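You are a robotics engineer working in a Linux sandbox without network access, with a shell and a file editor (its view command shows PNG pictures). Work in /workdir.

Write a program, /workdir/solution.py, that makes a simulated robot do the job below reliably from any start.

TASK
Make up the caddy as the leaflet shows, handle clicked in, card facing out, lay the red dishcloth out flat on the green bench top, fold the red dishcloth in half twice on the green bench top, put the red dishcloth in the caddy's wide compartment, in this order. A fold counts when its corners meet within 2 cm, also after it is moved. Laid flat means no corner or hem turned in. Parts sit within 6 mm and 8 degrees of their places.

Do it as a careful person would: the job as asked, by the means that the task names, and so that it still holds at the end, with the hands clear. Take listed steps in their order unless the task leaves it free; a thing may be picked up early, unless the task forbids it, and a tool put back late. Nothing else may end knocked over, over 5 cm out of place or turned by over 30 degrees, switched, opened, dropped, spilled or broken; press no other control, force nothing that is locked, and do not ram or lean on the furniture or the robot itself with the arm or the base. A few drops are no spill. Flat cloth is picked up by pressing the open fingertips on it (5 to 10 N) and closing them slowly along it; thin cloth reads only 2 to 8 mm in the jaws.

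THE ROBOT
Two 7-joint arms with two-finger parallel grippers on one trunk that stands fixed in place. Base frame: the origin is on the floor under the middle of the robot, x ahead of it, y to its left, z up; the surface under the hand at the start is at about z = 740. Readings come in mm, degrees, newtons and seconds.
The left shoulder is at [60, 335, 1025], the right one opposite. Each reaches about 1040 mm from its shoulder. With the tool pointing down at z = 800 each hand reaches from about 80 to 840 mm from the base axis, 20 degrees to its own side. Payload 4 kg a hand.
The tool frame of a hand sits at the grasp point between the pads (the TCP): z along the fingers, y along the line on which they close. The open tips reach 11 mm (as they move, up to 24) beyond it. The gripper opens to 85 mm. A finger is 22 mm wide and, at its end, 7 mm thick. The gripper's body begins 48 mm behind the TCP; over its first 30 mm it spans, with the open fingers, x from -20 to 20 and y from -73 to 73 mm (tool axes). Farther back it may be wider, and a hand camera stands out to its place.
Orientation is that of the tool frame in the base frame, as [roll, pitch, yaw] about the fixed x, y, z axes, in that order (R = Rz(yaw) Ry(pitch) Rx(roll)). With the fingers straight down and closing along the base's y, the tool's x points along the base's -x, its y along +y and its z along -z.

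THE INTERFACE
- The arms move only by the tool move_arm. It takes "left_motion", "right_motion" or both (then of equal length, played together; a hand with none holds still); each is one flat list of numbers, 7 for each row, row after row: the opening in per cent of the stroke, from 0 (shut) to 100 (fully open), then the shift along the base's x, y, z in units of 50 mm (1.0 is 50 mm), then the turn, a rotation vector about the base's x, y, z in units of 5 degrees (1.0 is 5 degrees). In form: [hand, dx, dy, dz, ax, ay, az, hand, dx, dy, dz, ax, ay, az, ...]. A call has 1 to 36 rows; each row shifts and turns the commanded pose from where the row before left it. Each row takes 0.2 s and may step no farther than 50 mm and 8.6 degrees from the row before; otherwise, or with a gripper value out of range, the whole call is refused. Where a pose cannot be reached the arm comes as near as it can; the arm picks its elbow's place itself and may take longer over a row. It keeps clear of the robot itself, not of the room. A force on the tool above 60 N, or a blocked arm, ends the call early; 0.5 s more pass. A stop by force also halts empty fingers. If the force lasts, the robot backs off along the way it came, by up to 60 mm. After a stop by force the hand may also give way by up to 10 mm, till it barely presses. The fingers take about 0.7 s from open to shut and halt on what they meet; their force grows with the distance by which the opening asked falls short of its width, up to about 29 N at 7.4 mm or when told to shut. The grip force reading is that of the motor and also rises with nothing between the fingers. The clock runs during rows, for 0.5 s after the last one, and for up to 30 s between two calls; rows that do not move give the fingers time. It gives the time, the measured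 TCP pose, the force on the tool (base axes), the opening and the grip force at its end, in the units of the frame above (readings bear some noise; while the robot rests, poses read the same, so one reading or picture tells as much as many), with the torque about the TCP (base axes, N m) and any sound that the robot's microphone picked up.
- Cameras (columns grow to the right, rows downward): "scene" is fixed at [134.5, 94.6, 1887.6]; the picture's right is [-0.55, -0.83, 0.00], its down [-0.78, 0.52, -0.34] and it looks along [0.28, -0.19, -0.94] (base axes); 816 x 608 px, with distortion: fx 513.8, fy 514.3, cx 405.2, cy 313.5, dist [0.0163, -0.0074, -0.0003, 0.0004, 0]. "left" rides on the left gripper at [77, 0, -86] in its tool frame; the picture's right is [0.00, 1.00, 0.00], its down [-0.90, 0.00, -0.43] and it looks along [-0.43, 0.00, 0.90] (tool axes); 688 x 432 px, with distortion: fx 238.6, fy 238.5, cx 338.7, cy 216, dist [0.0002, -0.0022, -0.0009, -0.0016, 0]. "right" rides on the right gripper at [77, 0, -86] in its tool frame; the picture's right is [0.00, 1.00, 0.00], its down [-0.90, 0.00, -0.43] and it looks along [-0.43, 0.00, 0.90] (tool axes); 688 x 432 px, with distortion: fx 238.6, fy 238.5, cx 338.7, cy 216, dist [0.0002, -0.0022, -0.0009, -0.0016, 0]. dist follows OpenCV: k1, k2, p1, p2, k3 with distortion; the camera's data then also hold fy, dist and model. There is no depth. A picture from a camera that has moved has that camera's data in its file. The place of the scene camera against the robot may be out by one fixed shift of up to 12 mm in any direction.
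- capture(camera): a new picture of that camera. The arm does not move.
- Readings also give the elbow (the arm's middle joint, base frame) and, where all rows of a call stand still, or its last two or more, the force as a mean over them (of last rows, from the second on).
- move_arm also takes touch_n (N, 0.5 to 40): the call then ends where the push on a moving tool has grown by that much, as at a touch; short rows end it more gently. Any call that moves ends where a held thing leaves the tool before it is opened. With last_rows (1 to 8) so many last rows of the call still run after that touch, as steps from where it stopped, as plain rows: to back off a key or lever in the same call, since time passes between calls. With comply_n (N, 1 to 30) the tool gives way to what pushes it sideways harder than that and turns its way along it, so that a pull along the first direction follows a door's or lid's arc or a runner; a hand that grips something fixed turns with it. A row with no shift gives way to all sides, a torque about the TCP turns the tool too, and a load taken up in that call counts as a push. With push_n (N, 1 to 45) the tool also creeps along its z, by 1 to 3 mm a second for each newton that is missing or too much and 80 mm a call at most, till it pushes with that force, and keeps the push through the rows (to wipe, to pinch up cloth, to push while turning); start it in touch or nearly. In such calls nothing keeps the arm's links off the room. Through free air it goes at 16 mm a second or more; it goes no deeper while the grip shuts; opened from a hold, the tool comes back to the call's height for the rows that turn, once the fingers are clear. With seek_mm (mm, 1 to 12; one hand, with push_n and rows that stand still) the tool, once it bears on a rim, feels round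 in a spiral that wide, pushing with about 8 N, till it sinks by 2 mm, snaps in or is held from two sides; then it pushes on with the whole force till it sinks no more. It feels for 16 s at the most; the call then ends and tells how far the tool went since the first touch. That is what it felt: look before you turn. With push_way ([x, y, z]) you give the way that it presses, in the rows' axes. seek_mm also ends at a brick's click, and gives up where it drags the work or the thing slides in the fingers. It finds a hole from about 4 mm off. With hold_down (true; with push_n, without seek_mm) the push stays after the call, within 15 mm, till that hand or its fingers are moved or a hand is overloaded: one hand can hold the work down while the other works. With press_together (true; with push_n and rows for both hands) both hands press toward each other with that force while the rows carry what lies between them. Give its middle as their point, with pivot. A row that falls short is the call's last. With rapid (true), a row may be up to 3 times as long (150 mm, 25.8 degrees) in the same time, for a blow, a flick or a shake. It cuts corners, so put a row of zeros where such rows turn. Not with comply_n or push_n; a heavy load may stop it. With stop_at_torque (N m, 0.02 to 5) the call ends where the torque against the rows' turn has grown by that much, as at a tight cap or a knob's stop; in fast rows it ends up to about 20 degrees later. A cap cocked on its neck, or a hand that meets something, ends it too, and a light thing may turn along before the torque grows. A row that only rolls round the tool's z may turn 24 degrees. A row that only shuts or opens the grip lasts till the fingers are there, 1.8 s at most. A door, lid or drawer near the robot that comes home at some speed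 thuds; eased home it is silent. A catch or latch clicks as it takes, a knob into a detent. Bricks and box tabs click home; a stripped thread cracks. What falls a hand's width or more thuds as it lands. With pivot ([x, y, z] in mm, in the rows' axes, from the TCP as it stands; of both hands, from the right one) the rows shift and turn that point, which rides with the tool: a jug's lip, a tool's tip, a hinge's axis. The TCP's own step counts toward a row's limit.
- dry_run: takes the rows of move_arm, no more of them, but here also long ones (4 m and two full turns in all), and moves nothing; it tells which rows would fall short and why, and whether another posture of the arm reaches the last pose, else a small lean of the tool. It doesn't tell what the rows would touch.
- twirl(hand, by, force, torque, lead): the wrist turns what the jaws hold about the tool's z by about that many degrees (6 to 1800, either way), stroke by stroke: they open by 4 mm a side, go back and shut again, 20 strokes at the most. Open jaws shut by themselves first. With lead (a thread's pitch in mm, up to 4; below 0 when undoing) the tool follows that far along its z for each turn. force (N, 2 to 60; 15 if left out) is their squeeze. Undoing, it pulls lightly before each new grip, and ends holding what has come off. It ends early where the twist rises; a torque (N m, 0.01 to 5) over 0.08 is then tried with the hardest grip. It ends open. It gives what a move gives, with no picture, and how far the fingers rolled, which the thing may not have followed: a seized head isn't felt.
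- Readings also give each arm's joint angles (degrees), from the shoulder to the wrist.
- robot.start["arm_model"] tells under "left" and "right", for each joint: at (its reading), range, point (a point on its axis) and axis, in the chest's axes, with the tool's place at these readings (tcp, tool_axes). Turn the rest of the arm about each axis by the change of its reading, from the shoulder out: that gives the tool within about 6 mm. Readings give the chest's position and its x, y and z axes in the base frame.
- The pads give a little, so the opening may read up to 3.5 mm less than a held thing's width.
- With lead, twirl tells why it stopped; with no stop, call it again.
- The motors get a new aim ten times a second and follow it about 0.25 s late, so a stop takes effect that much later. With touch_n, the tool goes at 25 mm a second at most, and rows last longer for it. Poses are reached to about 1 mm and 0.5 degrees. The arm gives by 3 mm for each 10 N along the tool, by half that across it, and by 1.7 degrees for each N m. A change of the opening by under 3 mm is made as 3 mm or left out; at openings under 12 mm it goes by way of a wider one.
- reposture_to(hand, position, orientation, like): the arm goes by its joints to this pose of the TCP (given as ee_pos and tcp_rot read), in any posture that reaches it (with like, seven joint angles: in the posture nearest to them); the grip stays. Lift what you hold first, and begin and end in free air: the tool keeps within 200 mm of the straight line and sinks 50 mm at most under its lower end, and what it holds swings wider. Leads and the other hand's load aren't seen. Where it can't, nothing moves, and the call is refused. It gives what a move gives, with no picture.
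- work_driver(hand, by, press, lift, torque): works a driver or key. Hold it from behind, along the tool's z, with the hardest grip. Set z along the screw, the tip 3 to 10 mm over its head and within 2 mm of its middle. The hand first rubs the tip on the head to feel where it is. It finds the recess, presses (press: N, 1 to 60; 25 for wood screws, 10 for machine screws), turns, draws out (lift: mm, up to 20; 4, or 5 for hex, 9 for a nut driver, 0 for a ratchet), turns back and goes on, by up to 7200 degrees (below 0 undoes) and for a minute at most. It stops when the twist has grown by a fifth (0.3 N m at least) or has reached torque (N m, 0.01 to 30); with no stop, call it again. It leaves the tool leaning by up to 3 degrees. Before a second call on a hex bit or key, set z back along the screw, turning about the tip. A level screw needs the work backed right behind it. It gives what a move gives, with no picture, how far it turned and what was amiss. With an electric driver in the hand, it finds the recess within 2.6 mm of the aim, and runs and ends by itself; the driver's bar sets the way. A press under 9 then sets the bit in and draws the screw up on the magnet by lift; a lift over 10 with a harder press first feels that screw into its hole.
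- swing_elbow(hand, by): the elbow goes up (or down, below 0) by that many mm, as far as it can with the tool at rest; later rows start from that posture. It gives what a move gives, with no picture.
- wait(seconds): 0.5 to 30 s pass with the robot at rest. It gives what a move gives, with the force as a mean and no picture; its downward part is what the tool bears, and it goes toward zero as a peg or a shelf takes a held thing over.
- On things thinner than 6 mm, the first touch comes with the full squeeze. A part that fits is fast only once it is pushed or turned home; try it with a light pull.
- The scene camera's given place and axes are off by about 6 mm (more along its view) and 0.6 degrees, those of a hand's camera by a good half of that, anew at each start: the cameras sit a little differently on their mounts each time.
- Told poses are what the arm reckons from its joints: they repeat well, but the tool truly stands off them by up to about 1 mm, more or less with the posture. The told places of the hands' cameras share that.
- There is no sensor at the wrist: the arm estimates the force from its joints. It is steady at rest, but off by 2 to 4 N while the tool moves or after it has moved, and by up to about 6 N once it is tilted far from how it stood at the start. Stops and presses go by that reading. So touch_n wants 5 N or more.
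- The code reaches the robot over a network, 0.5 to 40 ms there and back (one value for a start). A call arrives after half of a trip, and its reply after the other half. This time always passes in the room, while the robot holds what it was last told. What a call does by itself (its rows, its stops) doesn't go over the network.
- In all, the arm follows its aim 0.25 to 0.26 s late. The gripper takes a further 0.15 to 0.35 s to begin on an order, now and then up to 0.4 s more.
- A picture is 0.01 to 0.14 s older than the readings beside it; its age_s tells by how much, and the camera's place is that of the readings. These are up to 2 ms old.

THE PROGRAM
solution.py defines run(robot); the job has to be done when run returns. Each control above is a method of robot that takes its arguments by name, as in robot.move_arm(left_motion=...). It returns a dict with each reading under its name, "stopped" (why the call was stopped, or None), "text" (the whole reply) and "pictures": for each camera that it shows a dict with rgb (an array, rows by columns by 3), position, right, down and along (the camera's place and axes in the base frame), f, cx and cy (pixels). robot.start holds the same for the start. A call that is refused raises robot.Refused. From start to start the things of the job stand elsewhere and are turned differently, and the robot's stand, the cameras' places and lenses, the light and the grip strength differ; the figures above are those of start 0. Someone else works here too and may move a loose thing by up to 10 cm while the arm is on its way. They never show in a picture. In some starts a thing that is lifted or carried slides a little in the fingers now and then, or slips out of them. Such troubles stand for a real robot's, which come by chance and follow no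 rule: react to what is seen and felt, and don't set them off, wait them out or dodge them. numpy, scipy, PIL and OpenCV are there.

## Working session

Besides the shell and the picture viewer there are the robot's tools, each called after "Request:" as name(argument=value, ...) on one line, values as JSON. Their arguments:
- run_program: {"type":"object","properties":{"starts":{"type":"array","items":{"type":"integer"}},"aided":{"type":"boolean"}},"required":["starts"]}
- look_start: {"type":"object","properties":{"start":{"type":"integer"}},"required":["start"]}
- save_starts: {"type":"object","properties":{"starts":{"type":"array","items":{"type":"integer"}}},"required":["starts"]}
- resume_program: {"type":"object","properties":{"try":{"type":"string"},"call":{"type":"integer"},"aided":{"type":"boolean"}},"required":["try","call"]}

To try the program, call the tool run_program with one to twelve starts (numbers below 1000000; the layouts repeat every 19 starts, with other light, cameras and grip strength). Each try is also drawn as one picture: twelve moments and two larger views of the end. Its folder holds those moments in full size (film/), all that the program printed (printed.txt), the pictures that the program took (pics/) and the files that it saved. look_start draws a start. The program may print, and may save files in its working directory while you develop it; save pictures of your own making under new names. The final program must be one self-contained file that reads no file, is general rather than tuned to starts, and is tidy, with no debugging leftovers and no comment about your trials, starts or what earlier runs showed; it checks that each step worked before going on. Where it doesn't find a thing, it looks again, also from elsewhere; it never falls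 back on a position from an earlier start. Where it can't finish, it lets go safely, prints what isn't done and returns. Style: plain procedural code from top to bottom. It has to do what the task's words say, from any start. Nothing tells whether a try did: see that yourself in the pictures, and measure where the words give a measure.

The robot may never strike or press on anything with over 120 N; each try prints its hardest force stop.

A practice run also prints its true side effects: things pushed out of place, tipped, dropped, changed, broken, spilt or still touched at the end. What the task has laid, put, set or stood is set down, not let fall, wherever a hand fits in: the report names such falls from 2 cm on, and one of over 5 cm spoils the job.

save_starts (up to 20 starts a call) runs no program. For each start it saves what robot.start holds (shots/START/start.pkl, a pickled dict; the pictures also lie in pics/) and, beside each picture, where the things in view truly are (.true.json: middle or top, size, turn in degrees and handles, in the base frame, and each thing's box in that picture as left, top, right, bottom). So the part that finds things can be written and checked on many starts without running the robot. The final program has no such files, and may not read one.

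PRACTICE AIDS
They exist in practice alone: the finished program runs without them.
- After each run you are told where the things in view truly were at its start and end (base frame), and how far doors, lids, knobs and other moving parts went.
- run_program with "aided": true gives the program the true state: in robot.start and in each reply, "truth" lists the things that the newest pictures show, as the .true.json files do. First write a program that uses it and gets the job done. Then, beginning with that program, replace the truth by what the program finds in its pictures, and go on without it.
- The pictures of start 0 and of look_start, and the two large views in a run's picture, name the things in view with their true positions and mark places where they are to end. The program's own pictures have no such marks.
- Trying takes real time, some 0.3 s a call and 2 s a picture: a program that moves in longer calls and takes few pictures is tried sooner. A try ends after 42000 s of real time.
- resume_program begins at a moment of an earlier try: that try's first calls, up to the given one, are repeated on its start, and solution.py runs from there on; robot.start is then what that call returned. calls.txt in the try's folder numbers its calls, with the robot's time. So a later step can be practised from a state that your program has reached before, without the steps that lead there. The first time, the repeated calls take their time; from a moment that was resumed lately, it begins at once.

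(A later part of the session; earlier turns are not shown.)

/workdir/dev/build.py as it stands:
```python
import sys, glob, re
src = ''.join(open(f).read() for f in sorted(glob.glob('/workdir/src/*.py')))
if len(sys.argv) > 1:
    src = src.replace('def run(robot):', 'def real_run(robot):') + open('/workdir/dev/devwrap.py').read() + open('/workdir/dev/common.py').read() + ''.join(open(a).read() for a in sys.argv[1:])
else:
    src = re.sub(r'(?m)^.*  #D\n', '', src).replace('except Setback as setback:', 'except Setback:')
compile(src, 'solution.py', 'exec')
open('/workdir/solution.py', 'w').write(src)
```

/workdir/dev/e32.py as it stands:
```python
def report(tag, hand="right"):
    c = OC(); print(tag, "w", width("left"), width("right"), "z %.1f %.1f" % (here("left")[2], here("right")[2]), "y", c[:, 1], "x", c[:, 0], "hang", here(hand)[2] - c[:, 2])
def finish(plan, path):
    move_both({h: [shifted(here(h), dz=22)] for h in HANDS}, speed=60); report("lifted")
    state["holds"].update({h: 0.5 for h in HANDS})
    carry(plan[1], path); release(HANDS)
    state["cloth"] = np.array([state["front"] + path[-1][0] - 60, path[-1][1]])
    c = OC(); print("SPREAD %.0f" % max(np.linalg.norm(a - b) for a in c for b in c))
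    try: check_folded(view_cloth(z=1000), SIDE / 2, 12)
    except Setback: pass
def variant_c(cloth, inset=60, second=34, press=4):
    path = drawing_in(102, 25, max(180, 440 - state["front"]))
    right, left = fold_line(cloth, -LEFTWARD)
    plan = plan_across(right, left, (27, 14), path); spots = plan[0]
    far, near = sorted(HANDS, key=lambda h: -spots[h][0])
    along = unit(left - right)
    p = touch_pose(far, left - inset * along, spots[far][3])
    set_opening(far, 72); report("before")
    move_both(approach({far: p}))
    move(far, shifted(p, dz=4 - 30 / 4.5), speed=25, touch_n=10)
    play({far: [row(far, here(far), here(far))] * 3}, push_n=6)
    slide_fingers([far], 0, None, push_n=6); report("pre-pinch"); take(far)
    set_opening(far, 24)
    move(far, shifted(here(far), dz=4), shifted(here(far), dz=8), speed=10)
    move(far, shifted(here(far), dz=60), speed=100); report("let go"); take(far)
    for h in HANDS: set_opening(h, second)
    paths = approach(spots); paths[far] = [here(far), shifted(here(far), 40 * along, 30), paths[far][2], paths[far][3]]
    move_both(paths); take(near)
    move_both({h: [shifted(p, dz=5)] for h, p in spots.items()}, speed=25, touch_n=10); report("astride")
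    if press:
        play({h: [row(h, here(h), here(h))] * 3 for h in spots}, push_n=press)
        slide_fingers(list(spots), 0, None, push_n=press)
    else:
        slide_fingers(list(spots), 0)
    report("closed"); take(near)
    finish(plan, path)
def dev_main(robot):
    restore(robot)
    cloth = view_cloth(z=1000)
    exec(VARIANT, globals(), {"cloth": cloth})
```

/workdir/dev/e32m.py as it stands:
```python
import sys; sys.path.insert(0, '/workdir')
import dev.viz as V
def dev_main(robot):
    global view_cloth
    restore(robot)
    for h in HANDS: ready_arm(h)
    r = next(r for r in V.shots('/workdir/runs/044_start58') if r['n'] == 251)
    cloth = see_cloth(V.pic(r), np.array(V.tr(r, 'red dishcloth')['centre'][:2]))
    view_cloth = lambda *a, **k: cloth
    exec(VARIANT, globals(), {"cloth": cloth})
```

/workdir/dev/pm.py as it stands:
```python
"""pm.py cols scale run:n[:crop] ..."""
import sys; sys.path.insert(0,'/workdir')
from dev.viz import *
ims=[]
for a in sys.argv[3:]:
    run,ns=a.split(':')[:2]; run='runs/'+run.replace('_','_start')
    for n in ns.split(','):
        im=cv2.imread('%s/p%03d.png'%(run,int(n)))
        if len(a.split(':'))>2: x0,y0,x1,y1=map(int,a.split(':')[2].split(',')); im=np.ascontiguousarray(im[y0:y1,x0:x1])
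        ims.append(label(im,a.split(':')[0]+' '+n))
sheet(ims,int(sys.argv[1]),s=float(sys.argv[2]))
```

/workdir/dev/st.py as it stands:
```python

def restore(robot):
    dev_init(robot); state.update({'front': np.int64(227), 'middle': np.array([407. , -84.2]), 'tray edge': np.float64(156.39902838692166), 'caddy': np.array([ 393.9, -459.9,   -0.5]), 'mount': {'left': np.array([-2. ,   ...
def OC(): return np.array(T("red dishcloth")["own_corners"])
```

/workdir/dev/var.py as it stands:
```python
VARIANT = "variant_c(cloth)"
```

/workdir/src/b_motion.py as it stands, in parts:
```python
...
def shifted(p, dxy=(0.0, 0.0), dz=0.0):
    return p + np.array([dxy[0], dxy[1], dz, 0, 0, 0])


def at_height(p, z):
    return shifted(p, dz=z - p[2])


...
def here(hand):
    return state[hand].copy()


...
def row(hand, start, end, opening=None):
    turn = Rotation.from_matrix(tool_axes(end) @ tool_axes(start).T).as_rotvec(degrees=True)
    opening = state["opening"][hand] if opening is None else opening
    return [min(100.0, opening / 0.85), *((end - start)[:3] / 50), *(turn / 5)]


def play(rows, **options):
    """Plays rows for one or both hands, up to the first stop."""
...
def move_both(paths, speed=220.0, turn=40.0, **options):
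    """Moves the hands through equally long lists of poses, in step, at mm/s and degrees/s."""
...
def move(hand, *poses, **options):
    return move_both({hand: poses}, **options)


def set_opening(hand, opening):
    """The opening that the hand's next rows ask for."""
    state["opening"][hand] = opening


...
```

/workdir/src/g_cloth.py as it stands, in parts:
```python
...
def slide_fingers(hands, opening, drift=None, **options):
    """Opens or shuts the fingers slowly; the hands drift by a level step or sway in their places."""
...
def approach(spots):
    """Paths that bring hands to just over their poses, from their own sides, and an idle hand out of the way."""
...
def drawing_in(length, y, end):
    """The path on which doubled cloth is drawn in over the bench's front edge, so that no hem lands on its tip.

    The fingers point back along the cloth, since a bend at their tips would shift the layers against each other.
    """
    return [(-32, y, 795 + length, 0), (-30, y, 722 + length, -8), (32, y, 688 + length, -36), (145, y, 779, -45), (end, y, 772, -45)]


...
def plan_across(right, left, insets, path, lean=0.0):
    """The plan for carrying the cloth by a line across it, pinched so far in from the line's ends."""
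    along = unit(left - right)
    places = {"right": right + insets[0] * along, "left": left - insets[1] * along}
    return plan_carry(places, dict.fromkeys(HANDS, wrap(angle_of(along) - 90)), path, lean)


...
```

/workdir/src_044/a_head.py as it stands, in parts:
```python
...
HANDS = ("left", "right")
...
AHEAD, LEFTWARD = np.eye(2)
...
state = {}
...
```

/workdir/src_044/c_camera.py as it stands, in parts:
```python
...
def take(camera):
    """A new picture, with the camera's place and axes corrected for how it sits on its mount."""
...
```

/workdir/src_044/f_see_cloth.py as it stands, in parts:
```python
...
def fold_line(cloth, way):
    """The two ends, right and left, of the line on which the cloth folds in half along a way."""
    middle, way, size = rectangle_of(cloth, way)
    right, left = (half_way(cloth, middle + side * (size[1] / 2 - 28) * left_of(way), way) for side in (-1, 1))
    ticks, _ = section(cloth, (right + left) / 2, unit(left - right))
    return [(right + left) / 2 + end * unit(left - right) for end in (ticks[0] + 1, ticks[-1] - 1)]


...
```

View /workdir/pics/a.png

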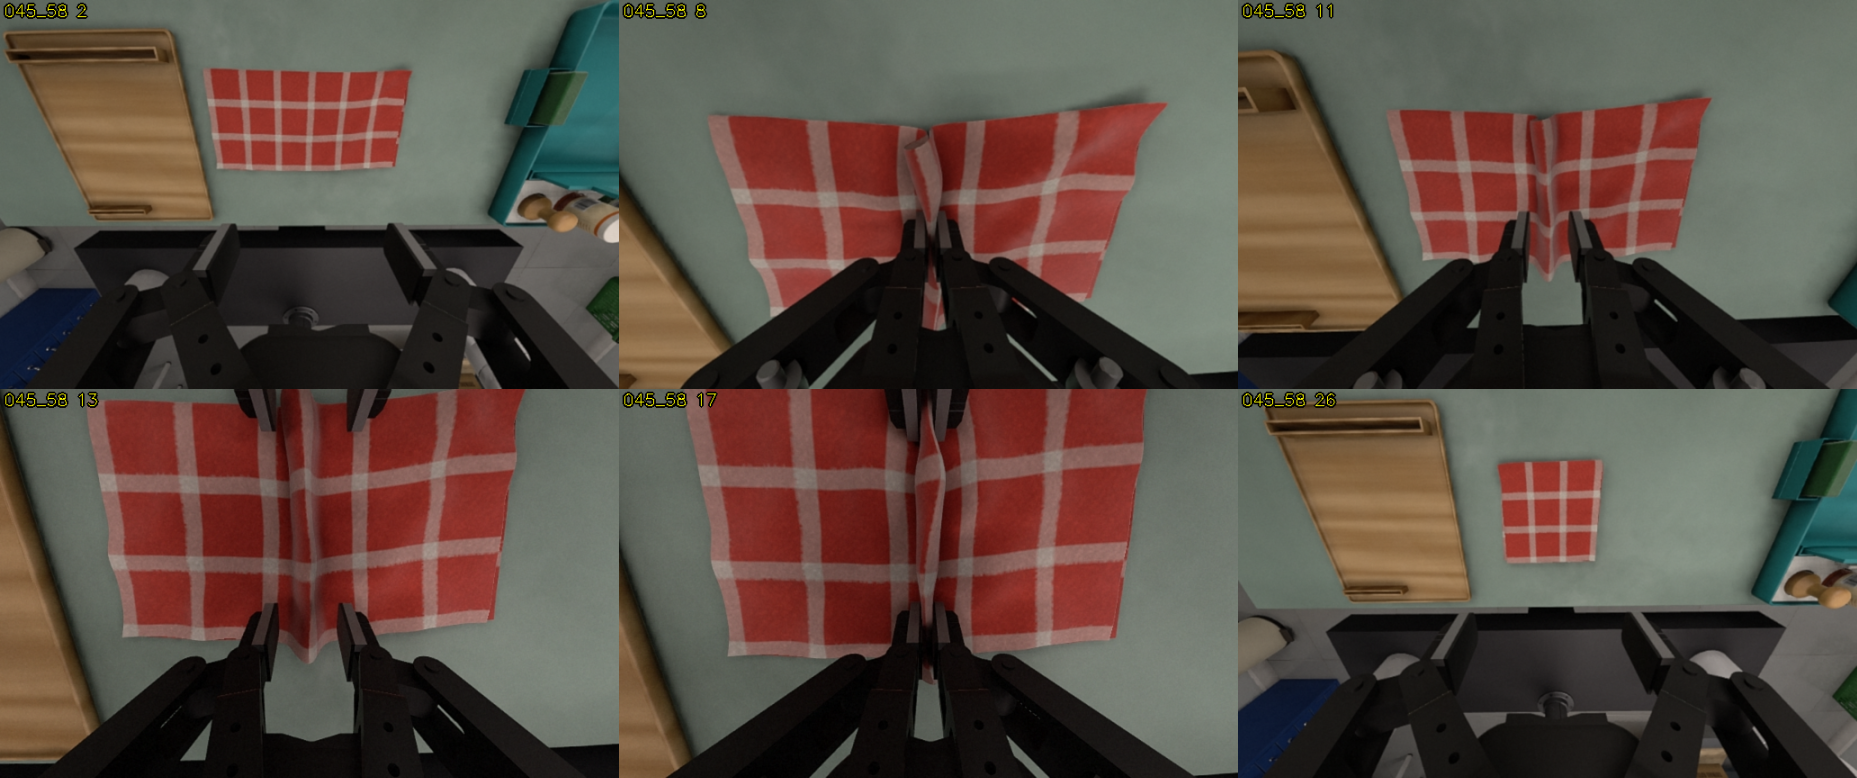

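```bash
cd /workdir; python - <<'E'
import re
s=open('dev/e32.py').read()
s=s.replace("def variant_c(cloth, inset=60, second=34, press=4):","def variant_c(cloth, inset=60, second=34, press=4, shift=0):")
s=s.replace("    right, left = fold_line(cloth, -LEFTWARD)\n","    right, left = fold_line(cloth, -LEFTWARD)\n    right, left = right + shift * LEFTWARD, left + shift * LEFTWARD\n")
open('dev/e32.py','w').write(s)
E
echo 'VARIANT = "variant_c(cloth, shift=3)"' > dev/var.py; python dev/build.py dev/st.py dev/e32.py dev/var.py
```

```text
(no output)
```

Request:
resume_program(try="044_start58", call=251, aided=true)

```text
start 58: the program ran to its end; ended at 507 s after 26 calls; force stops 0; side effects: none; picture: runs/046_start58/film.png
truly, at the start (base frame, mm): teal caddy middle [415.0, -329.0, 760.0], turned -100.0 degrees; white caddy insert middle [430.0, 270.0, 771.0], turned 0.0 degrees; dish gel bottle middle [329.0, 342.0, 810.0], turned -90.0 degrees; scouring powder tub middle [330.0, 270.0, 796.0], turned -90.0 degrees; pot brush middle [330.0, 198.0, 790.0], turned -90.0 degrees; combo price card middle [262.0, 320.0, 773.0], turned -90.0 degrees; green scouring pad middle [262.0, 208.0, 771.0], turned -90.0 degrees; teal caddy handle middle [495.0, 271.0, 811.0], turned 0.0 degrees; red dishcloth middle [467.0, 36.0, 757.0], its own corners [[432.0, 108.0, 742.0], [371.0, -2.0, 750.0], [437.0, -30.0, 765.0], [591.0, 84.0, 741.0]], 32% lying open; green bench top top [620.0, -35.0, 740.0], turned 90.0 degrees; caddy's wide compartment top [395.0, -377.0, 744.0], turned -100.0 degrees; caddy parts tray middle [380.0, 270.0, 755.0], turned -90.0 degrees; caddy leaflet middle [739.0, -46.0, 873.0], turned -105.0 degrees
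truly, at the end (base frame, mm): teal caddy middle [392.0, -448.0, 760.0], turned 0.0 degrees; white caddy insert middle [284.0, -460.0, 769.0], turned 0.0 degrees; dish gel bottle middle [277.0, -525.0, 808.0], turned 0.0 degrees; scouring powder tub middle [277.0, -461.0, 794.0], turned 0.0 degrees; pot brush middle [277.0, -395.0, 788.0], turned -1.0 degrees; combo price card middle [443.0, -569.0, 779.0], turned 0.0 degrees; green scouring pad middle [443.0, -340.0, 777.0], turned -1.0 degrees; teal caddy handle middle [334.0, -459.0, 809.0], turned 0.0 degrees; red dishcloth middle [379.0, 16.0, 744.0], its own corners [[308.0, -55.0, 747.0], [306.0, -44.0, 741.0], [292.0, -34.0, 741.0], [309.0, -54.0, 745.0]], 27% lying open; green bench top top [620.0, -35.0, 740.0], turned 90.0 degrees; caddy's wide compartment top [442.0, -460.0, 744.0], turned 0.0 degrees; caddy parts tray middle [379.0, 270.0, 755.0], turned -90.0 degrees; caddy leaflet middle [740.0, -46.0, 873.0], turned -105.0 degrees
```

```bash
cd /workdir; cat runs/046_start58/log.txt | cut -c1-200; python dev/pm.py 3 0.9 046_58:2,8,11,13,17,26
```

```text
[2 460.9]    see: area 0.53 whole ['0:4/f2', '0:144/f2', '2:142/f7', '2:0/f6'] open 0.52
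[3 460.9] before w 85.1 31.5 z 999.6 1000.3 y [ 137. -158. -164.  131.] x [336. 336. 337. 335.] hang [253.3 257.3 259.3 257.3]
[7 471.7] pre-pinch w 3.2 31.5 z 766.4 1000.2 y [ 112. -136. -143.  107.] x [347. 350. 351. 345.] hang [253.2 257.2 259.2 257.2]
[10 474.2] let go w 24.3 31.5 z 830.0 1000.1 y [ 125. -148. -155.  120.] x [347. 354. 356. 344.] hang [253.1 257.1 259.1 257.1]
[14 480.0] astride w 34.4 34.8 z 769.3 769.8 y [ 125. -148. -155.  120.] x [347. 354. 356. 345.] hang [22.8 26.8 28.8 26.8]
[16 484.7] closed w 8.7 4.0 z 767.5 767.9 y [ 112. -126. -141.  108.] x [343. 345. 350. 343.] hang [21.9 23.9 26.9 24.9]
[18 486.5] lifted w 3.2 4.0 z 787.6 788.9 y [ 107. -119. -134.  104.] x [343. 340. 345. 342.] hang [41.9 44.9 47.9 45.9]
[20 491.9] hangs [(array([194.3,  80.4, 897.2, 269.7,   0.3, -11. ]), 3.2), (array([194.1, -29.8, 896.5, 270. ,   0.1,  10.8]), 4.0)]
[20 491.9]       cloth 168,-57,17 192,-41,13 185,-28,-4 175,-52,17 d [29, 22, 33, 8, 39, 20] open 0.08
[21 495.4] laid [(array([440.5,  79.8, 771.8, 270.3, -45.4, -11.2]), 3.2), (array([440.4, -29.7, 771.9, 269.8, -45. ,  11.5]), 4.0)]
[21 495.4]       cloth 305,-56,7 305,-45,1 291,-35,1 308,-54,6 d [12, 17, 25, 3, 25, 10] open 0.24
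[23 499.1] SPREAD 27
[26 506.7]    see: area 0.28 whole ['2:146/f11', '1:194/f8', '3:137/f8'] open 0.27
[26 506.7] juts [np.float64(16.166666666666664), np.float64(3.1666666666666643)]
[26 506.7] FOLDED [161.8 163. ] 1.13 jut 16.5
[26 506.7]       cloth 308,-55,7 306,-44,1 292,-34,1 309,-54,5 d [12, 17, 26, 2, 27, 11] open 0.27
[26 506.7] juts [np.float64(16.166666666666664), np.float64(3.1666666666666643)]
```

View /workdir/pics/a.png

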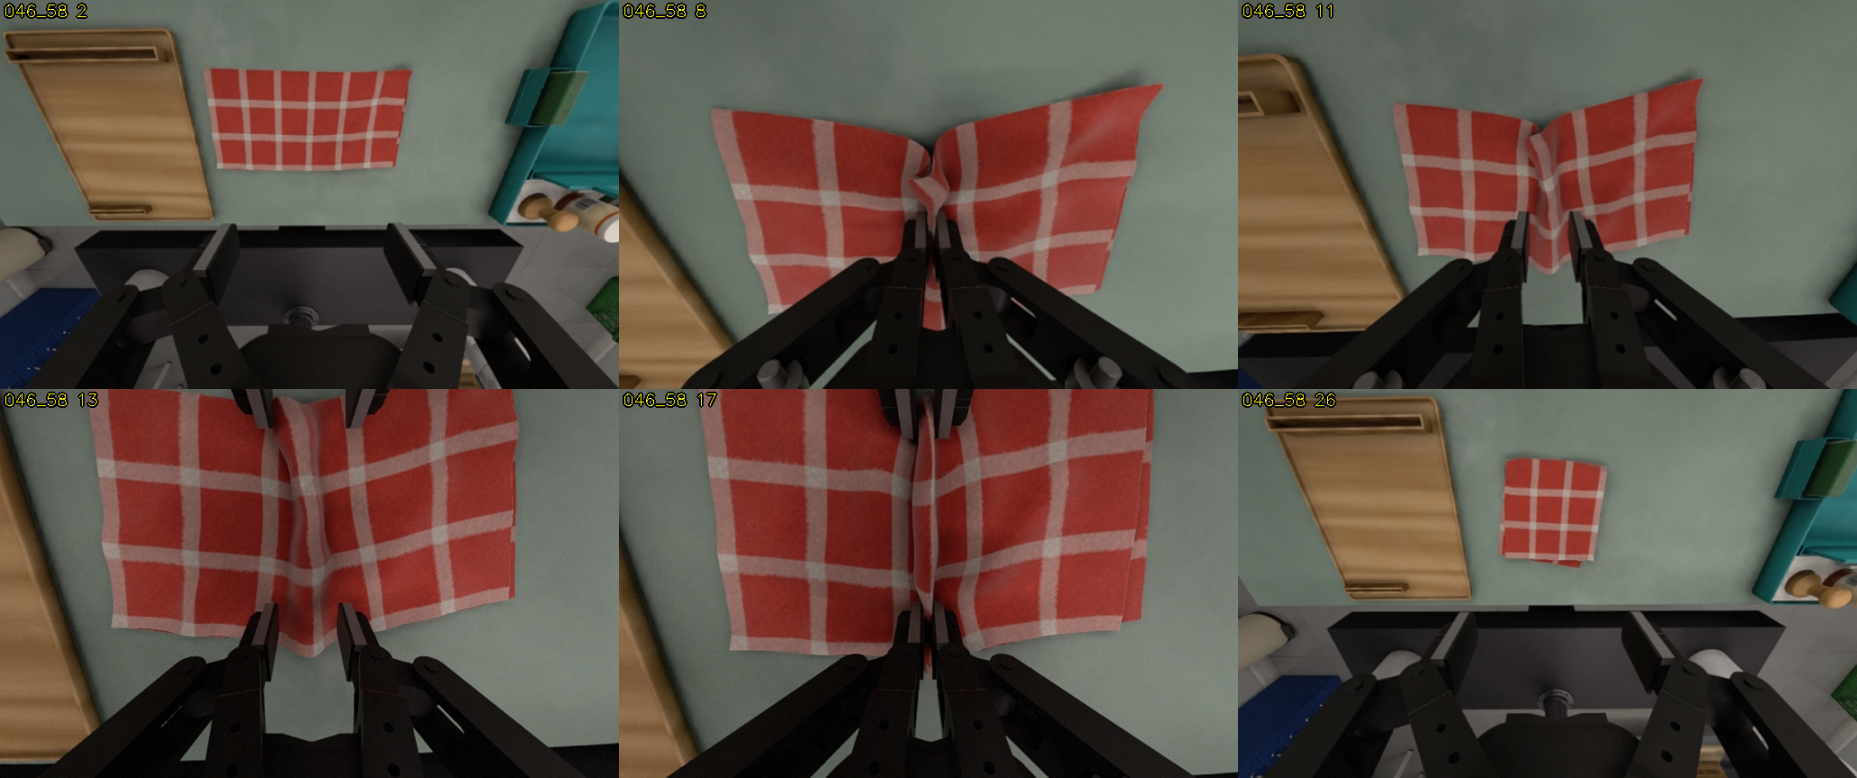

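```bash
cd /workdir; cat src/b_motion.py
```

```text
# ---------------------------------------------------------------- geometry

def unit(v):
    v = np.asarray(v, float)
    return v / max(np.linalg.norm(v), 1e-9)


def heading(angle):
    return np.array([np.cos(np.radians(angle)), np.sin(np.radians(angle))])


def left_of(way):
    return np.array([-way[1], way[0]])


def angle_of(v):
    return float(np.degrees(np.arctan2(v[1], v[0])))


def wrap(angle, period=360.0):
    return (angle + period / 2) % period - period / 2


def turn_matrix(vector):
    return Rotation.from_rotvec(vector, degrees=True).as_matrix()


def pose(xy, z, yaw, lean=(0.0, 0.0)):
    """A tool pose: place, yaw, and the lean of the fingers towards x and y in degrees."""
    return np.array([xy[0], xy[1], z, yaw, lean[0], lean[1]], float)


def tool_axes(p):
    return turn_matrix([p[5], -p[4], 0]) @ turn_matrix([0, 0, p[3]]) @ np.diag([-1.0, 1.0, -1.0])


def shifted(p, dxy=(0.0, 0.0), dz=0.0):
    return p + np.array([dxy[0], dxy[1], dz, 0, 0, 0])


def at_height(p, z):
    return shifted(p, dz=z - p[2])


# ---------------------------------------------------------------- arms

def other(hand):
    return "right" if hand == "left" else "left"


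def note(reply):
    """Keeps a reply's readings and follows each tool's yaw without wrapping it."""
    state["reply"] = reply
    state["clicked"] = state.get("clicked") or "snap" in reply["text"] or "click" in reply["text"]
    for hand in HANDS:
        axes = Rotation.from_euler("xyz", reply[hand + "_tcp_rot"], degrees=True).as_matrix()
        lean = unit(axes[:2, 2]) * np.degrees(np.arccos(np.clip(-axes[2, 2], -1, 1)))
        upright = turn_matrix([-lean[1], lean[0], 0]) @ axes
        place = np.array(reply[hand + "_ee_pos"], float)
        expected = easy_yaw(hand, place) - SIDE_OF[hand] * reply[hand + "_joint angles"][6]
        yaw = expected + wrap(angle_of(-upright[:2, 0]) - expected)
        state[hand] = pose(place, place[2], yaw, lean)
    return reply


def here(hand):
    return state[hand].copy()


def width(hand):
    return state["reply"][hand + "_width"]


def force(hand):
    return np.array(state["reply"][hand + "_wrist_force"], float)


def row(hand, start, end, opening=None):
    turn = Rotation.from_matrix(tool_axes(end) @ tool_axes(start).T).as_rotvec(degrees=True)
    opening = state["opening"][hand] if opening is None else opening
    return [min(100.0, opening / 0.85), *((end - start)[:3] / 50), *(turn / 5)]


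def play(rows, **options):
    """Plays rows for one or both hands, up to the first stop."""
    count = len(next(iter(rows.values())))
    calls = -(-count // 36)
    for part in np.array_split(np.arange(count), calls):
        motion = {hand + "_motion": [float(v) for i in part for v in rows[hand][i]] for hand in rows}
        reply = note(state["robot"].move_arm(**motion, **options))
        if reply["stopped"]:
            break
    return reply


def steps_along(paths, stride, turn):
    """The hands' poses, in step, through equally long lists of poses, at most so many mm and degrees apart."""
    steps = {hand: [here(hand)] for hand in paths}
    for leg in zip(*paths.values()):
        ways = [end - steps[hand][-1] for hand, end in zip(paths, leg)]
        count = max(max(np.linalg.norm(w[:3]) / stride, np.linalg.norm(w[3:]) / turn) for w in ways)
        for hand, end in zip(paths, leg):
            steps[hand] += list(np.linspace(steps[hand][-1], end, max(1, int(np.ceil(count))) + 1)[1:])
    return steps


def can_follow(paths):
    """Whether the arms could go through these poses, by a dry run."""
    steps = steps_along(paths, 400, 60)
    motion = {h + "_motion": [float(v) for a, b in zip(s, s[1:]) for v in row(h, a, b)] for h, s in steps.items()}
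    text = state["robot"].dry_run(**motion)["text"]
    if "every row is in reach" not in text: print("dry", text[:300])  #D
    return "every row is in reach" in text


def move_both(paths, speed=220.0, turn=40.0, **options):
    """Moves the hands through equally long lists of poses, in step, at mm/s and degrees/s."""
    while True:
        steps = steps_along(paths, speed / 5, turn / 5)
        reply = play({h: [row(h, a, b) for a, b in zip(s, s[1:])] for h, s in steps.items()}, **options)
        interrupted = "left the tool" in (reply["stopped"] or "")
        if interrupted:
            note(state["robot"].wait(seconds=0.7))
        check_holds()
        if not interrupted:
            break
        done = int(np.argmin(sum(np.linalg.norm(np.array(s[1:]) - here(h), axis=1) for h, s in steps.items())))
        paths = {h: s[min(done + 2, len(s) - 1):] for h, s in steps.items()}
    if not options:
        for hand in paths:
            if np.linalg.norm((here(hand) - steps[hand][-1])[:3]) > 12:
                raise Setback(f"the {hand} arm did not get where it was sent")
    return reply


def check_holds():
    """Raises Slipped if a hand that should hold something has shut on nothing."""
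    for hand, least in list(state["holds"].items()):
        if width(hand) < least:
            del state["holds"][hand]
            raise Slipped(f"the {hand} hand lost its hold")


def move(hand, *poses, **options):
    return move_both({hand: poses}, **options)


def set_opening(hand, opening):
    """The opening that the hand's next rows ask for."""
    state["opening"][hand] = opening


def grip(hands, opening, step=85.0, **options):
    """Brings the fingers to an opening, by at least the step in each row."""
    hands = [hands] if isinstance(hands, str) else hands
    count = max(1, int(min(abs(state["opening"][h] - opening) for h in hands) / step))
    plan = {}
    for hand in hands:
        openings = np.linspace(state["opening"][hand], opening, count + 1)[1:]
        plan[hand] = [row(hand, here(hand), here(hand), w) for w in openings]
        set_opening(hand, opening)
        state["holds"].pop(hand, None)
    return play(plan, **options)


def easy_yaw(hand, xy):
    """The yaw at which the last joint is in the middle of its range."""
    return angle_of(np.asarray(xy[:2]) - SHOULDER[hand][:2]) + 180


def twist_of(hand, p):
    """By how much a pose turns the last joint beyond its comfortable range."""
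    return max(0, abs(p[3] - easy_yaw(hand, p)) - 158)


def nearest_yaw(hand, xy, yaw, period=180.0, near=None):
    """Of the yaws that differ by the period, the comfortable one nearest to the present one."""
    near = here(hand)[3] if near is None else near
    return min((yaw + period * k for k in range(-8, 9)), key=lambda y: abs(y - near) + 100 * twist_of(hand, pose(xy, 0, y)))


def wrist_of(hand, p):
    """The way from shoulder to wrist; the arm is straight when it is 735 mm long."""
    return p[:3] - 310 * tool_axes(p)[:, 2] - SHOULDER[hand]


def stretch_of(hand, p):
    return np.linalg.norm(wrist_of(hand, p))


def cramped(hand, p):
    """Whether a pose folds the elbow shut, stands the upper arm upright or brings the tool in line with the forearm."""
    wrist, tool = wrist_of(hand, p), tool_axes(p)[:, 2]
    length = np.clip(np.linalg.norm(wrist), 200, 730)
    rise = np.arctan2(wrist[2], np.linalg.norm(wrist[:2]))
    upper_arm = np.degrees(rise + np.arccos((length ** 2 + 78645) / (842 * length)))
    forearm = np.degrees(rise - np.arccos((length ** 2 - 78645) / (628 * length)))
    return length < 255 or upper_arm > 85 or forearm - angle_of([tool[:2] @ unit(wrist[:2]), tool[2]]) < 11


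def within_reach(hand, p):
    """The pose, leaned so that the arm is neither stretched straight nor cramped."""
    away = unit(p[:2] - SHOULDER[hand][:2])
    p = p.copy()
    for _ in range(45):
        if stretch_of(hand, p) > 690:
            p[4:] += away
        elif cramped(hand, p):
            p[4] -= 1
        else:
            break
    return p


def travel(hand, *poses, speed=240.0):
    """Moves a hand through free air, leaning it on the way wherever the arm needs that."""
    path = [here(hand), *poses]
    steps = []
    for start, end in zip(path, path[1:]):
        count = int(max(np.linalg.norm((end - start)[:3]) / (speed / 5 - 4), np.linalg.norm((end - start)[3:]) / 8)) + 1
        steps += [within_reach(hand, p) for p in np.linspace(start, end, count + 1)[1:]]
    move(hand, *steps, speed=speed, turn=42)


def go_to(hand, p, z=930.0):
    """Goes up to a height at least, across, and down to a pose."""
    z = max(z, p[2], here(hand)[2])
    travel(hand, at_height(here(hand), z), at_height(p, z), p)


def rest_pose(hand):
    place = SHOULDER[hand][:2] + [360, 200 * SIDE_OF[hand]]
    return pose(place, 1000, easy_yaw(hand, place))


def rest(hand):
    """Takes a hand out to its own side, unless it is there."""
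    if np.linalg.norm((here(hand) - rest_pose(hand))[:3]) > 20:
        go_to(hand, rest_pose(hand))


def withdraw(hand):
    """Takes an empty hand up and aside from wherever it has stopped, and on to an easy posture."""
    aside = shifted(here(hand), 90 * SIDE_OF[hand] * LEFTWARD)
    with suppress(Setback):
        travel(hand, shifted(here(hand), dz=60), at_height(aside, max(aside[2], 950)))
    with suppress(state["robot"].Refused):
        ready_arm(hand)


def ready_arm(hand):
    """Brings an arm to an easy posture, with the elbow up and the last joint centred."""
    p = pose(SHOULDER[hand][:2] + [450, 0], 1020, 180)
    turn = Rotation.from_matrix(tool_axes(p)).as_euler("xyz", degrees=True)
    note(state["robot"].reposture_to(hand=hand, position=p[:3].tolist(), orientation=turn.tolist(), like=EASY_JOINTS))
```

```bash
cd /workdir; cat src/f_see_cloth.py; cat src/a_head.py
```

```text
# ---------------------------------------------------------------- seeing the cloth

def disc(radius):
    return cv2.getStructuringElement(cv2.MORPH_ELLIPSE, (2 * radius + 1, 2 * radius + 1))


def cloth_colours(picture):
    """Each pixel's redness against the bench, and whether it belongs to the cloth."""
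    rgb = cv2.GaussianBlur(picture["rgb"].astype(np.float32), (0, 0), 0.7) + 4
    redness = np.log(rgb[..., 0] / rgb[..., 1])
    blueness = np.log(rgb[..., 2] / rgb[..., 1])
    bench = (redness < -0.03) & (redness > -0.4) & (rgb[..., 1] > 60)
    bench_red, bench_blue = (np.median(c[bench]) if bench.any() else 0.0 for c in (redness, blueness))
    redness, blueness = redness - bench_red, blueness - bench_blue
    red = (redness > 0.6) & (blueness > -0.2 * redness + 0.02) & (rgb[..., 0] > 50)
    red = cv2.morphologyEx(red.astype(np.uint8), cv2.MORPH_OPEN, disc(1))
    pale = (redness > 0.18) & (blueness > -0.06 - 0.3 * redness) & (rgb[..., 0] > 60)
    mask = (red > 0) | (pale & (cv2.dilate(red, disc(14)) > 0))
    return redness, mask.astype(np.float32)


def see_cloth(picture, middle, z=BENCH_Z + 2, half=320):
    """The cloth from above: its outline, its whole red checks and those of its own corners that lie clear."""
    redness, mask = (plan_view(picture, image, middle, half, z) for image in cloth_colours(picture))
    mask = cv2.morphologyEx((mask > 0.5).astype(np.uint8), cv2.MORPH_CLOSE, disc(6))
    found = cv2.findContours(cv2.morphologyEx(mask, cv2.MORPH_OPEN, disc(1)), cv2.RETR_EXTERNAL, cv2.CHAIN_APPROX_NONE)[0]
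    if not found or max(map(cv2.contourArea, found)) < 2500:
        return None
    contour = max(found, key=cv2.contourArea)
    mask = cv2.fillPoly(np.zeros_like(mask), [contour], 1)
    origin = np.asarray(middle[:2], float) - half
    cloth = {"outline": contour[::-1, 0] + origin, "mask": mask, "redness": redness, "origin": origin,
             "area": float(mask.sum()), "middle": np.argwhere(mask).mean(0)[::-1] + origin}
    red = (redness > np.mean(np.percentile(redness[mask > 0], [15, 70]))) & (mask > 0)
    red = cv2.morphologyEx(red.astype(np.uint8), cv2.MORPH_OPEN, disc(2))
    quads = [quad_of(c[:, 0] + origin) for c in cv2.findContours(red, cv2.RETR_EXTERNAL, cv2.CHAIN_APPROX_NONE)[0]]
    cloth["checks"] = [quad for quad in quads if quad is not None]
    corners = [corner for quad in cloth["checks"] for corner in own_corners(cloth, quad)]
    cloth["corners"] = sorted((c for c in corners if c["flaw"] < 13 and in_view(picture, c["tip"] - 10 * c["inward"])),
                              key=lambda corner: corner["flaw"])
    cloth["whole"] = in_view(picture, cloth["middle"] + 1.06 * (cloth["outline"] - cloth["middle"]))
    cloth["all corners"] = corners  #D
    return cloth


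def in_view(picture, points):
    points = np.atleast_2d(points)
    column, line = project(picture, np.column_stack([points, np.full(len(points), BENCH_Z)])).T
    return bool(np.all((np.abs(column - picture["cx"]) < 325) & (line > 4) & (line < picture["free rows"] + 4)))


def fit_line(points):
    middle = points.mean(0)
    return middle, np.linalg.svd(points - middle, full_matrices=False)[2][0]


def crossing(line, other_line):
    (a, way_a), (b, way_b) = line, other_line
    return a + way_a * np.linalg.lstsq(np.stack([way_a, -way_b], 1), b - a, rcond=None)[0][0]


def quad_of(points):
    """The four corners of a red patch, anticlockwise, if it is a whole check."""
    middle, size, turn = cv2.minAreaRect(points.astype(np.float32))
    if min(size) < 0.7 * CHECK or max(size) > 1.35 * CHECK:
        return None
    bearing = np.degrees(np.arctan2(*(points - middle).T[::-1]))
    sides = [points[np.abs(wrap(bearing - turn - 90 * k)) < 33] for k in range(4)]
    if min(map(len, sides)) < 5:
        return None
    lines = [fit_line(side) for side in sides]
    quad = np.array([crossing(lines[k - 1], lines[k]) for k in range(4)])
    stray = [abs(cv2.pointPolygonTest(quad.astype(np.float32), tuple(p), True)) for p in points[::4]]
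    return quad if np.mean(stray) < 1.3 else None


def read_at(cloth, name, points):
    """The values of one of the cloth's maps at places on the bench."""
    at = np.clip(np.round(points - cloth["origin"]).astype(int), 0, len(cloth[name]) - 1)
    return cloth[name][at[..., 1], at[..., 0]]


def own_corners(cloth, quad):
    """The corners of a check at which the cloth ends on two sides, just as the weave's pattern does."""
    beyond = np.arange(0.5, 24)
    ends = []
    for k in range(4):
        a, b = quad[k - 1], quad[k]
        outward = unit(a + b - quad[k - 2] - quad[k - 3])
        cover = read_at(cloth, "mask", np.linspace(a, b, 12)[1:-1, None] + beyond[:, None] * outward)
        ends.append(min(((cover != (beyond < hem + 1)).sum(1).mean(), hem) for hem in (1.0, STRIPE)))
    corners = []
    for k in range(4):
        (miss_a, hem_a), (miss_b, hem_b) = ends[k], ends[(k + 1) % 4]
        edges = [quad[k - 1] - quad[k], quad[(k + 1) % 4] - quad[k]]
        ways = [unit(edge) for edge in edges]
        flaw = miss_a + miss_b + 12 * abs(ways[0] @ ways[1]) + sum(abs(np.linalg.norm(e) - CHECK) for e in edges) / 2
        if max(miss_a, miss_b) < 5:
            corners.append({"tip": quad[k] - hem_b * ways[0] - hem_a * ways[1], "ways": ways, "flaw": flaw,
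                            "inward": unit(ways[0] + ways[1]), "pale": [hem_a == STRIPE, hem_b == STRIPE]})
    return corners


def tip_of(cloth, way=None):
    """The outline's outermost point, along a way if one is given, and the way from it into the cloth."""
    offsets = cloth["outline"] - cloth["middle"]
    tip = cloth["outline"][np.argmax(np.linalg.norm(offsets, axis=1) if way is None else offsets @ way)]
    points = np.argwhere(cloth["mask"])[:, ::-1] + cloth["origin"] - tip
    return {"tip": tip, "inward": unit(points[np.linalg.norm(points, axis=1) < 70].mean(0))}


def free_hem(cloth, corner):
    """Of the two hems at a corner the one that lies free farther: that length, its way, and the way into the cloth."""
    hems = []
    for way, into in (corner["ways"], corner["ways"][::-1]):
        line = corner["tip"] + np.arange(20, 140)[:, None] * way
        free = read_at(cloth, "mask", line + 8 * into) > read_at(cloth, "mask", line - 8 * into)
        hems.append((20 + np.argmin(np.append(free, False)), way, into))
    return max(hems, key=lambda hem: hem[0])


def border_of(cloth):
    """The outline at every millimetre: its points, their ways along, and how well these agree with the weave."""
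    points = gaussian_filter(cloth["outline"], (2, 0), mode="wrap")
    travelled = np.cumsum(np.linalg.norm(points - np.roll(points, 1, 0), axis=1))
    points = np.stack([np.interp(np.arange(travelled[-1]), travelled, axis) for axis in points.T], 1)
    ways = np.array([unit(step) for step in np.roll(points, -14, 0) - np.roll(points, 14, 0)])
    along_y, along_x = np.gradient(cv2.GaussianBlur(cloth["redness"], (0, 0), 1.5))
    slope = (along_x + 1j * along_y) * cv2.erode(cloth["mask"], disc(6))
    cloth["weave"] = gaussian_filter(slope ** 4 / (np.abs(slope) ** 2 + 1e-9), 12) / (gaussian_filter(np.abs(slope) ** 2, 12) + 1e-9)
    weave = read_at(cloth, "weave", points + 18 * left_of(ways.T).T)
    return points, ways, (weave / (ways @ [1, 1j]) ** 4).real


def hems_of(cloth):
    """The long, smooth pieces of the outline that run with the weave, each with a pinch near either end."""
    points, ways, agreement = border_of(cloth)
    bend = 1 - np.sum(np.roll(ways, 14, 0) * np.roll(ways, -14, 0), 1)
    bend = gaussian_filter(bend, 3, mode="wrap")
    breaks = np.flatnonzero((bend > 0.42) & (bend > np.roll(bend, 1)) & (bend >= np.roll(bend, -1)))
    hems = []
    for first, last in zip(breaks, np.roll(breaks, -1)):
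        piece = (first + np.arange((last - first - 1) % len(points) + 2)) % len(points)
        gains = np.where(np.minimum(np.arange(len(piece)), np.arange(len(piece))[::-1]) < 16, 0.2, agreement[piece] - 0.05)
        total = np.cumsum(gains)
        end = np.argmax(total - np.minimum.accumulate(total))
        piece = piece[np.argmin(total[:end + 1]):end + 1]
        if not 150 < len(piece) < 1.15 * SIDE or agreement[piece].mean() < 0.25:
            continue
        pinches = [pinch_by_hem(cloth, points[piece[::sign]], sign) for sign in (1, -1)]
        if None not in pinches and np.linalg.norm(pinches[0]["place"] - pinches[1]["place"]) > 112:
            hems.append({"pinches": pinches, "into": left_of(unit(points[piece[-1]] - points[piece[0]])),
                         "length": min(len(piece) + 8, SIDE) - sum(pinch["inset"] for pinch in pinches),
                         "worth": len(piece) * (0.6 + 0.5 * agreement[piece].mean()) + 35 * sum(p["corner"] for p in pinches)})
    return hems


def pinch_by_hem(cloth, run, sign):
    """The first place along a piece of outline where both fingers stand on the cloth and leave a flap outside."""
    for corner in cloth["corners"]:
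        if np.linalg.norm(corner["tip"] - run[0]) < 22:
            into, along = sorted(corner["ways"], key=lambda way: way @ (run[60] - run[10]))
            into = unit(into + sign * left_of(unit(run[80] - run[10])))
            return {"place": corner["tip"] + 15 * along + 39 * into, "into": into, "inset": 15, "corner": True}
    for inset in range(15, 70, 3):
        along = unit(run[inset + 45] - run[max(inset - 15, 12)])
        into = sign * left_of(along)
        soles = run[inset] + np.arange(14, 68)[:, None, None] * into + np.array([-12, 0, 12])[:, None] * along
        if read_at(cloth, "mask", soles).all():
            return {"place": run[inset] + 39 * into, "into": into, "inset": inset, "corner": False}
    return None


def place_by_corner(cloth, corner):
    """A place to pinch near a corner, and the way along which the fingers close there."""
    _, along, into = free_hem(cloth, corner) if "ways" in corner else (0, corner["inward"], np.zeros(2))
    return corner["tip"] + 39 * along + 15 * into, along


def place_on_top(cloth):
    """A place on the flat top of folded cloth, towards its near right corner, and the way of the weave there."""
    quad = min(cloth["checks"], key=np.sum)
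    inward = cloth["middle"] - quad.mean(0)
    along = max((unit(side) for side in quad - np.roll(quad, 1, 0)), key=lambda way: way @ (inward + 30 * AHEAD))
    return quad.mean(0) + 22 * along, along


def place_by_tail(cloth, tip):
    """A place at the outline a hand's breadth from a tip, on the side that looks most like a hem, and the way along."""
    points, ways, agreement = border_of(cloth)
    sides = [(np.argmin(np.linalg.norm(points - tip, axis=1)) + sign * np.arange(50, 111)) % len(points) for sign in (1, -1)]
    k = max(sides, key=lambda side: agreement[side].mean() + ways[side[8]] @ ways[side[-8]])[30]
    return points[k] + 15 * left_of(ways[k]), ways[k]


def lies_flat(cloth):
    """Whether all checks show whole and all four corners lie clear, a side's length from each other."""
    tips = np.array([corner["tip"] for corner in cloth["corners"]]).reshape(-1, 2)
    sides = [np.linalg.norm(a - b) for k, a in enumerate(tips) for b in tips[:k]]
    errors = [np.abs(np.linalg.norm(quad - np.roll(quad, 1, 0), axis=1) - CHECK).max() for quad in cloth["checks"]]
    print("flat?", np.sort(sides), len(errors), max(errors, default=0)); TC()  #D
    return len(tips) == 4 and min(sides) > SIDE - 14 and len(errors) == 36 and max(errors) < 9


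def rectangle_of(cloth, towards):
    """The rectangle round the cloth: its middle, its axis nearest to a way, its length along and across that."""
    middle, size, turn = cv2.minAreaRect(cloth["outline"].astype(np.float32))
    quarters = int(round(wrap(angle_of(towards) - turn) / 90))
    return np.array(middle), heading(turn + 90 * quarters), np.roll(size, quarters)


def is_pack(cloth):
    """Whether the cloth lies folded small, rather than crumpled or spread."""
    return len(cloth["checks"]) > 4 and 0.84 * rectangle_of(cloth, AHEAD)[2].prod() < cloth["area"] < 0.34 * SIDE ** 2


def section(cloth, point, way):
    """The cloth along a line: the distances from the point at which it lies, and its redness there."""
    ticks = np.arange(-220, 221)
    band = point + ticks[:, None, None] * way + np.arange(-7, 8)[:, None] * left_of(way)
    inside = np.flatnonzero(read_at(cloth, "mask", band).mean(1) > 0.5)
    if len(inside) < 60:
        raise Setback("the dishcloth does not lie as expected")
    span = slice(inside[0], inside[-1] + 1)
    return ticks[span], read_at(cloth, "redness", band).mean(1)[span]


def half_way(cloth, point, way):
    """The weave's middle on a line across the cloth; it borders the fourth stripe from the pale hem."""
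    ticks, redness = section(cloth, point, way)
    sign = 1 if redness[3:9].mean() < redness[-9:-3].mean() else -1
    near = np.abs(ticks - ticks.mean() - sign * STRIPE / 2) < 22
    paleness = np.clip((redness[near].max() + redness[near].min()) / 2 - redness[near], 0, None)
    return point + way * (np.average(ticks[near], weights=paleness) - sign * STRIPE / 2)


def fold_line(cloth, way):
    """The two ends, right and left, of the line on which the cloth folds in half along a way."""
    middle, way, size = rectangle_of(cloth, way)
    right, left = (half_way(cloth, middle + side * (size[1] / 2 - 28) * left_of(way), way) for side in (-1, 1))
    ticks, _ = section(cloth, (right + left) / 2, unit(left - right))
    return [(right + left) / 2 + end * unit(left - right) for end in (ticks[0] + 1, ticks[-1] - 1)]


def jut_of(cloth):
    """How far the lower layers reach out beyond the top one at the near right corner, going by the top one's stripes."""
    middle, way, _ = rectangle_of(cloth, AHEAD)
    ways = np.array([way, left_of(way)])
    offsets = (cloth["outline"] - middle) @ ways.T
    corner = middle + offsets[(offsets < 0).all(1)].min(0) @ ways
    ticks = np.arange(85)[:, None]
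    patch = read_at(cloth, "redness", corner + ticks[:, None] * ways[0] + ticks * ways[1])
    juts = []
    for lines in (patch[:, 15:65], patch[15:65].T):
        redness = gaussian_filter(np.median(lines, 1), 3)
        stripe = 36 + redness[36:].argmin()
        pale_hem = stripe > 50 and redness[stripe - 47] < (redness[stripe] + redness[stripe - 24]) / 2
        juts.append(max(0, stripe - CHECK - STRIPE / 2 - pale_hem * STRIPE))
    print("juts", juts)  #D
    return np.hypot(*juts)
from contextlib import suppress

import cv2
import numpy as np
from scipy.ndimage import gaussian_filter
from scipy.optimize import least_squares
from scipy.spatial.transform import Rotation

HANDS = ("left", "right")
SHOULDER = {"left": np.array([60.0, 335.0, 1025.0]), "right": np.array([60.0, -335.0, 1025.0])}
SIDE_OF = {"left": 1, "right": -1}
EASY_JOINTS = [0, 22, 0, 86, 0, 72, 0]
CAMERA_IN_TOOL = np.array([77.0, 0.0, -86.0])
SIGHT_IN_TOOL = np.array([-0.15, 0.0, 1.0])
FINGER_ROW = 245
BENCH_Z = 740.0
TRAY_Z = 746.0
CADDY_Z = 744.0
CLEAR_Z = 885.0
AHEAD, LEFTWARD = np.eye(2)
TIP = 24.0
SIDE = 290.0
STRIPE = 11.0
CHECK = SIDE / 6 - STRIPE
ROUNDS = 16
ATTEMPTS = 5
STEPS = ("making up the caddy", "laying the dishcloth out flat", "folding it twice", "putting it in the caddy")

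COLOURS = {"teal": (-1.15, 0.5, 0.5), "white": (0, 0, 1), "pale": (-0.6, 0, 1.3), "wood": (1, 0, -1.5), "green": (-0.8, 1, -0.2)}
HOLE_X = -6.3
HOLES = {"brush": (64, 23.2), "tub": (0, 25.4), "bottle": (-64, 22.4)}

# The parts in the leaflet's order: place on the tray (from the insert), place in the caddy (foot above its floor),
# fingertips on the part, turn and lean of the tool against the part, width in the jaws, depth of the seat.
PARTS = {
    "insert": dict(tray=(0, 0, 0), home=(-109, 0, 0), tips=(29, 0, 33), turn=180, lean=15, width=50, depth=36),
    "handle": dict(tray=(65, 0, 0), home=(-58.4, 0, 0), tips=(0, 0, 104), turn=270, lean=0, width=6, depth=36),
    "brush": dict(tray=(-100, -72, -90), home=(HOLE_X, 64, 0), tips=(0, 0, 60), turn=180, lean=0, width=31, depth=30),
    "tub": dict(tray=(-100, 0, -90), home=(HOLE_X, 0, 0), tips=(0, 0, 72), turn=180, lean=0, width=47, depth=30),
    "bottle": dict(tray=(-100, 72, -90), home=(HOLE_X, -64, 0), tips=(0, 0, 109), turn=180, lean=0, width=24, depth=30),
    "card": dict(tray=(-168, 50, -90), home=(50, -108.3, 8), tips=(0, 0, 40), turn=180, lean=0, width=1, depth=28),
    "pad": dict(tray=(-168, -62, -90), home=(50, 120, 8), tips=(0, 0, 36), turn=270, lean=0, width=62, depth=24),
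}
# How each thing is looked at: the point aimed at, the tool's turn against the thing, and the tool's height.
VIEWS = {"caddy": ((0, 15), 270, 995), "insert": ((-60, 0), 180, 960), "handle": ((55, 0), 180, 960),
         "brush": ((-40, 0), 180, 930), "tub": ((-35, 0), 180, 930), "bottle": ((-30, 0), 180, 940),
         "card": ((0, 70), 180, 930), "pad": ((0, 0), 270, 900)}
# Where the caddy is held to slide it, empty and made up: the point, the tool's height, the width in the jaws.
BY_CHANNEL = ((-58.4, 0), 780, 15)
BY_POCKET = ((50, 121), 768, 72)

state = {}


class Trouble(Exception):
    """A step that cannot be completed."""


class Setback(Trouble):
    """A step that went wrong and may be begun anew."""


class Slipped(Setback):
    """A held thing has left the fingers."""
```

```bash
cd /workdir; python - <<'E'
s=open('dev/e32.py').read()
s=s.replace("def dev_main(robot):",'''def variant_s(cloth, insets=(18, 23), hover=3, shift=0, wide=72, second=72):
    path = drawing_in(102, 25, max(180, 440 - state["front"]))
    right, left = fold_line(cloth, -LEFTWARD)
    right, left = right + shift * LEFTWARD, left + shift * LEFTWARD
    plan = plan_across(right, left, insets, path); spots = plan[0]
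    far, near = sorted(HANDS, key=lambda h: -spots[h][0])
    set_opening(far, wide); set_opening(near, second)
    report("before")
    move_both(approach(spots))
    move(far, shifted(spots[far], dz=4 - (wide - 42) / 4.5), speed=25, touch_n=10)
    play({far: [row(far, here(far), here(far))] * 3}, push_n=6)
    slide_fingers([far], 0, None, push_n=6); report("far closed"); take(near)
    move(near, at_height(spots[near], here(far)[2] + hover), speed=60)
    slide_fingers([near], 0)
    report("closed"); take(near)
    finish(plan, path)
def dev_main(robot):''')
open('dev/e32.py','w').write(s)
E
echo 'VARIANT = "variant_s(cloth, shift=3)"' > dev/var.py; python dev/build.py dev/st.py dev/e32.py dev/var.py dev/e32m.py; python dev/mock.py 1 14 | tail -8 | cut -c1-200;  python dev/build.py dev/st.py dev/e32.py dev/var.py
```

```text
[17 29.2] SPREAD 236
[17 29.2] juts [np.float64(8.166666666666664), 0]
[17 29.2] FOLDED [150.8 299.2] 2.05 jut 8.2
[17 29.2]       cloth 432,108,2 371,-2,10 437,-30,25 591,84,1 d [126, 73, 193, 160, 139, 236] open 0.32
[17 29.2] juts [np.float64(8.166666666666664), 0]
  dry rows 13 length 1179 turn 153
  dry rows 13 length 1207 turn 154
sim time 29.2
```

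Request:
resume_program(try="044_start58", call=251, aided=true)

```text
start 58: the program ran to its end; ended at 502 s after 20 calls; force stops 0; side effects: none; picture: runs/047_start58/film.png
truly, at the start (base frame, mm): teal caddy middle [415.0, -329.0, 760.0], turned -100.0 degrees; white caddy insert middle [430.0, 270.0, 771.0], turned 0.0 degrees; dish gel bottle middle [329.0, 342.0, 810.0], turned -90.0 degrees; scouring powder tub middle [330.0, 270.0, 796.0], turned -90.0 degrees; pot brush middle [330.0, 198.0, 790.0], turned -90.0 degrees; combo price card middle [262.0, 320.0, 773.0], turned -90.0 degrees; green scouring pad middle [262.0, 208.0, 771.0], turned -90.0 degrees; teal caddy handle middle [495.0, 271.0, 811.0], turned 0.0 degrees; red dishcloth middle [467.0, 36.0, 757.0], its own corners [[432.0, 108.0, 742.0], [371.0, -2.0, 750.0], [437.0, -30.0, 765.0], [591.0, 84.0, 741.0]], 32% lying open; green bench top top [620.0, -35.0, 740.0], turned 90.0 degrees; caddy's wide compartment top [395.0, -377.0, 744.0], turned -100.0 degrees; caddy parts tray middle [380.0, 270.0, 755.0], turned -90.0 degrees; caddy leaflet middle [739.0, -46.0, 873.0], turned -105.0 degrees
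truly, at the end (base frame, mm): teal caddy middle [392.0, -448.0, 760.0], turned 0.0 degrees; white caddy insert middle [284.0, -460.0, 769.0], turned 0.0 degrees; dish gel bottle middle [277.0, -525.0, 808.0], turned 0.0 degrees; scouring powder tub middle [277.0, -461.0, 794.0], turned 0.0 degrees; pot brush middle [277.0, -395.0, 788.0], turned -1.0 degrees; combo price card middle [443.0, -569.0, 779.0], turned 0.0 degrees; green scouring pad middle [443.0, -340.0, 777.0], turned -1.0 degrees; teal caddy handle middle [334.0, -459.0, 809.0], turned 0.0 degrees; red dishcloth middle [366.0, 35.0, 744.0], its own corners [[300.0, -42.0, 743.0], [295.0, -30.0, 741.0], [271.0, -3.0, 741.0], [278.0, 2.0, 759.0]], 29% lying open; green bench top top [620.0, -35.0, 740.0], turned 90.0 degrees; caddy's wide compartment top [442.0, -460.0, 744.0], turned 0.0 degrees; caddy parts tray middle [379.0, 270.0, 755.0], turned -90.0 degrees; caddy leaflet middle [740.0, -46.0, 873.0], turned -105.0 degrees
```

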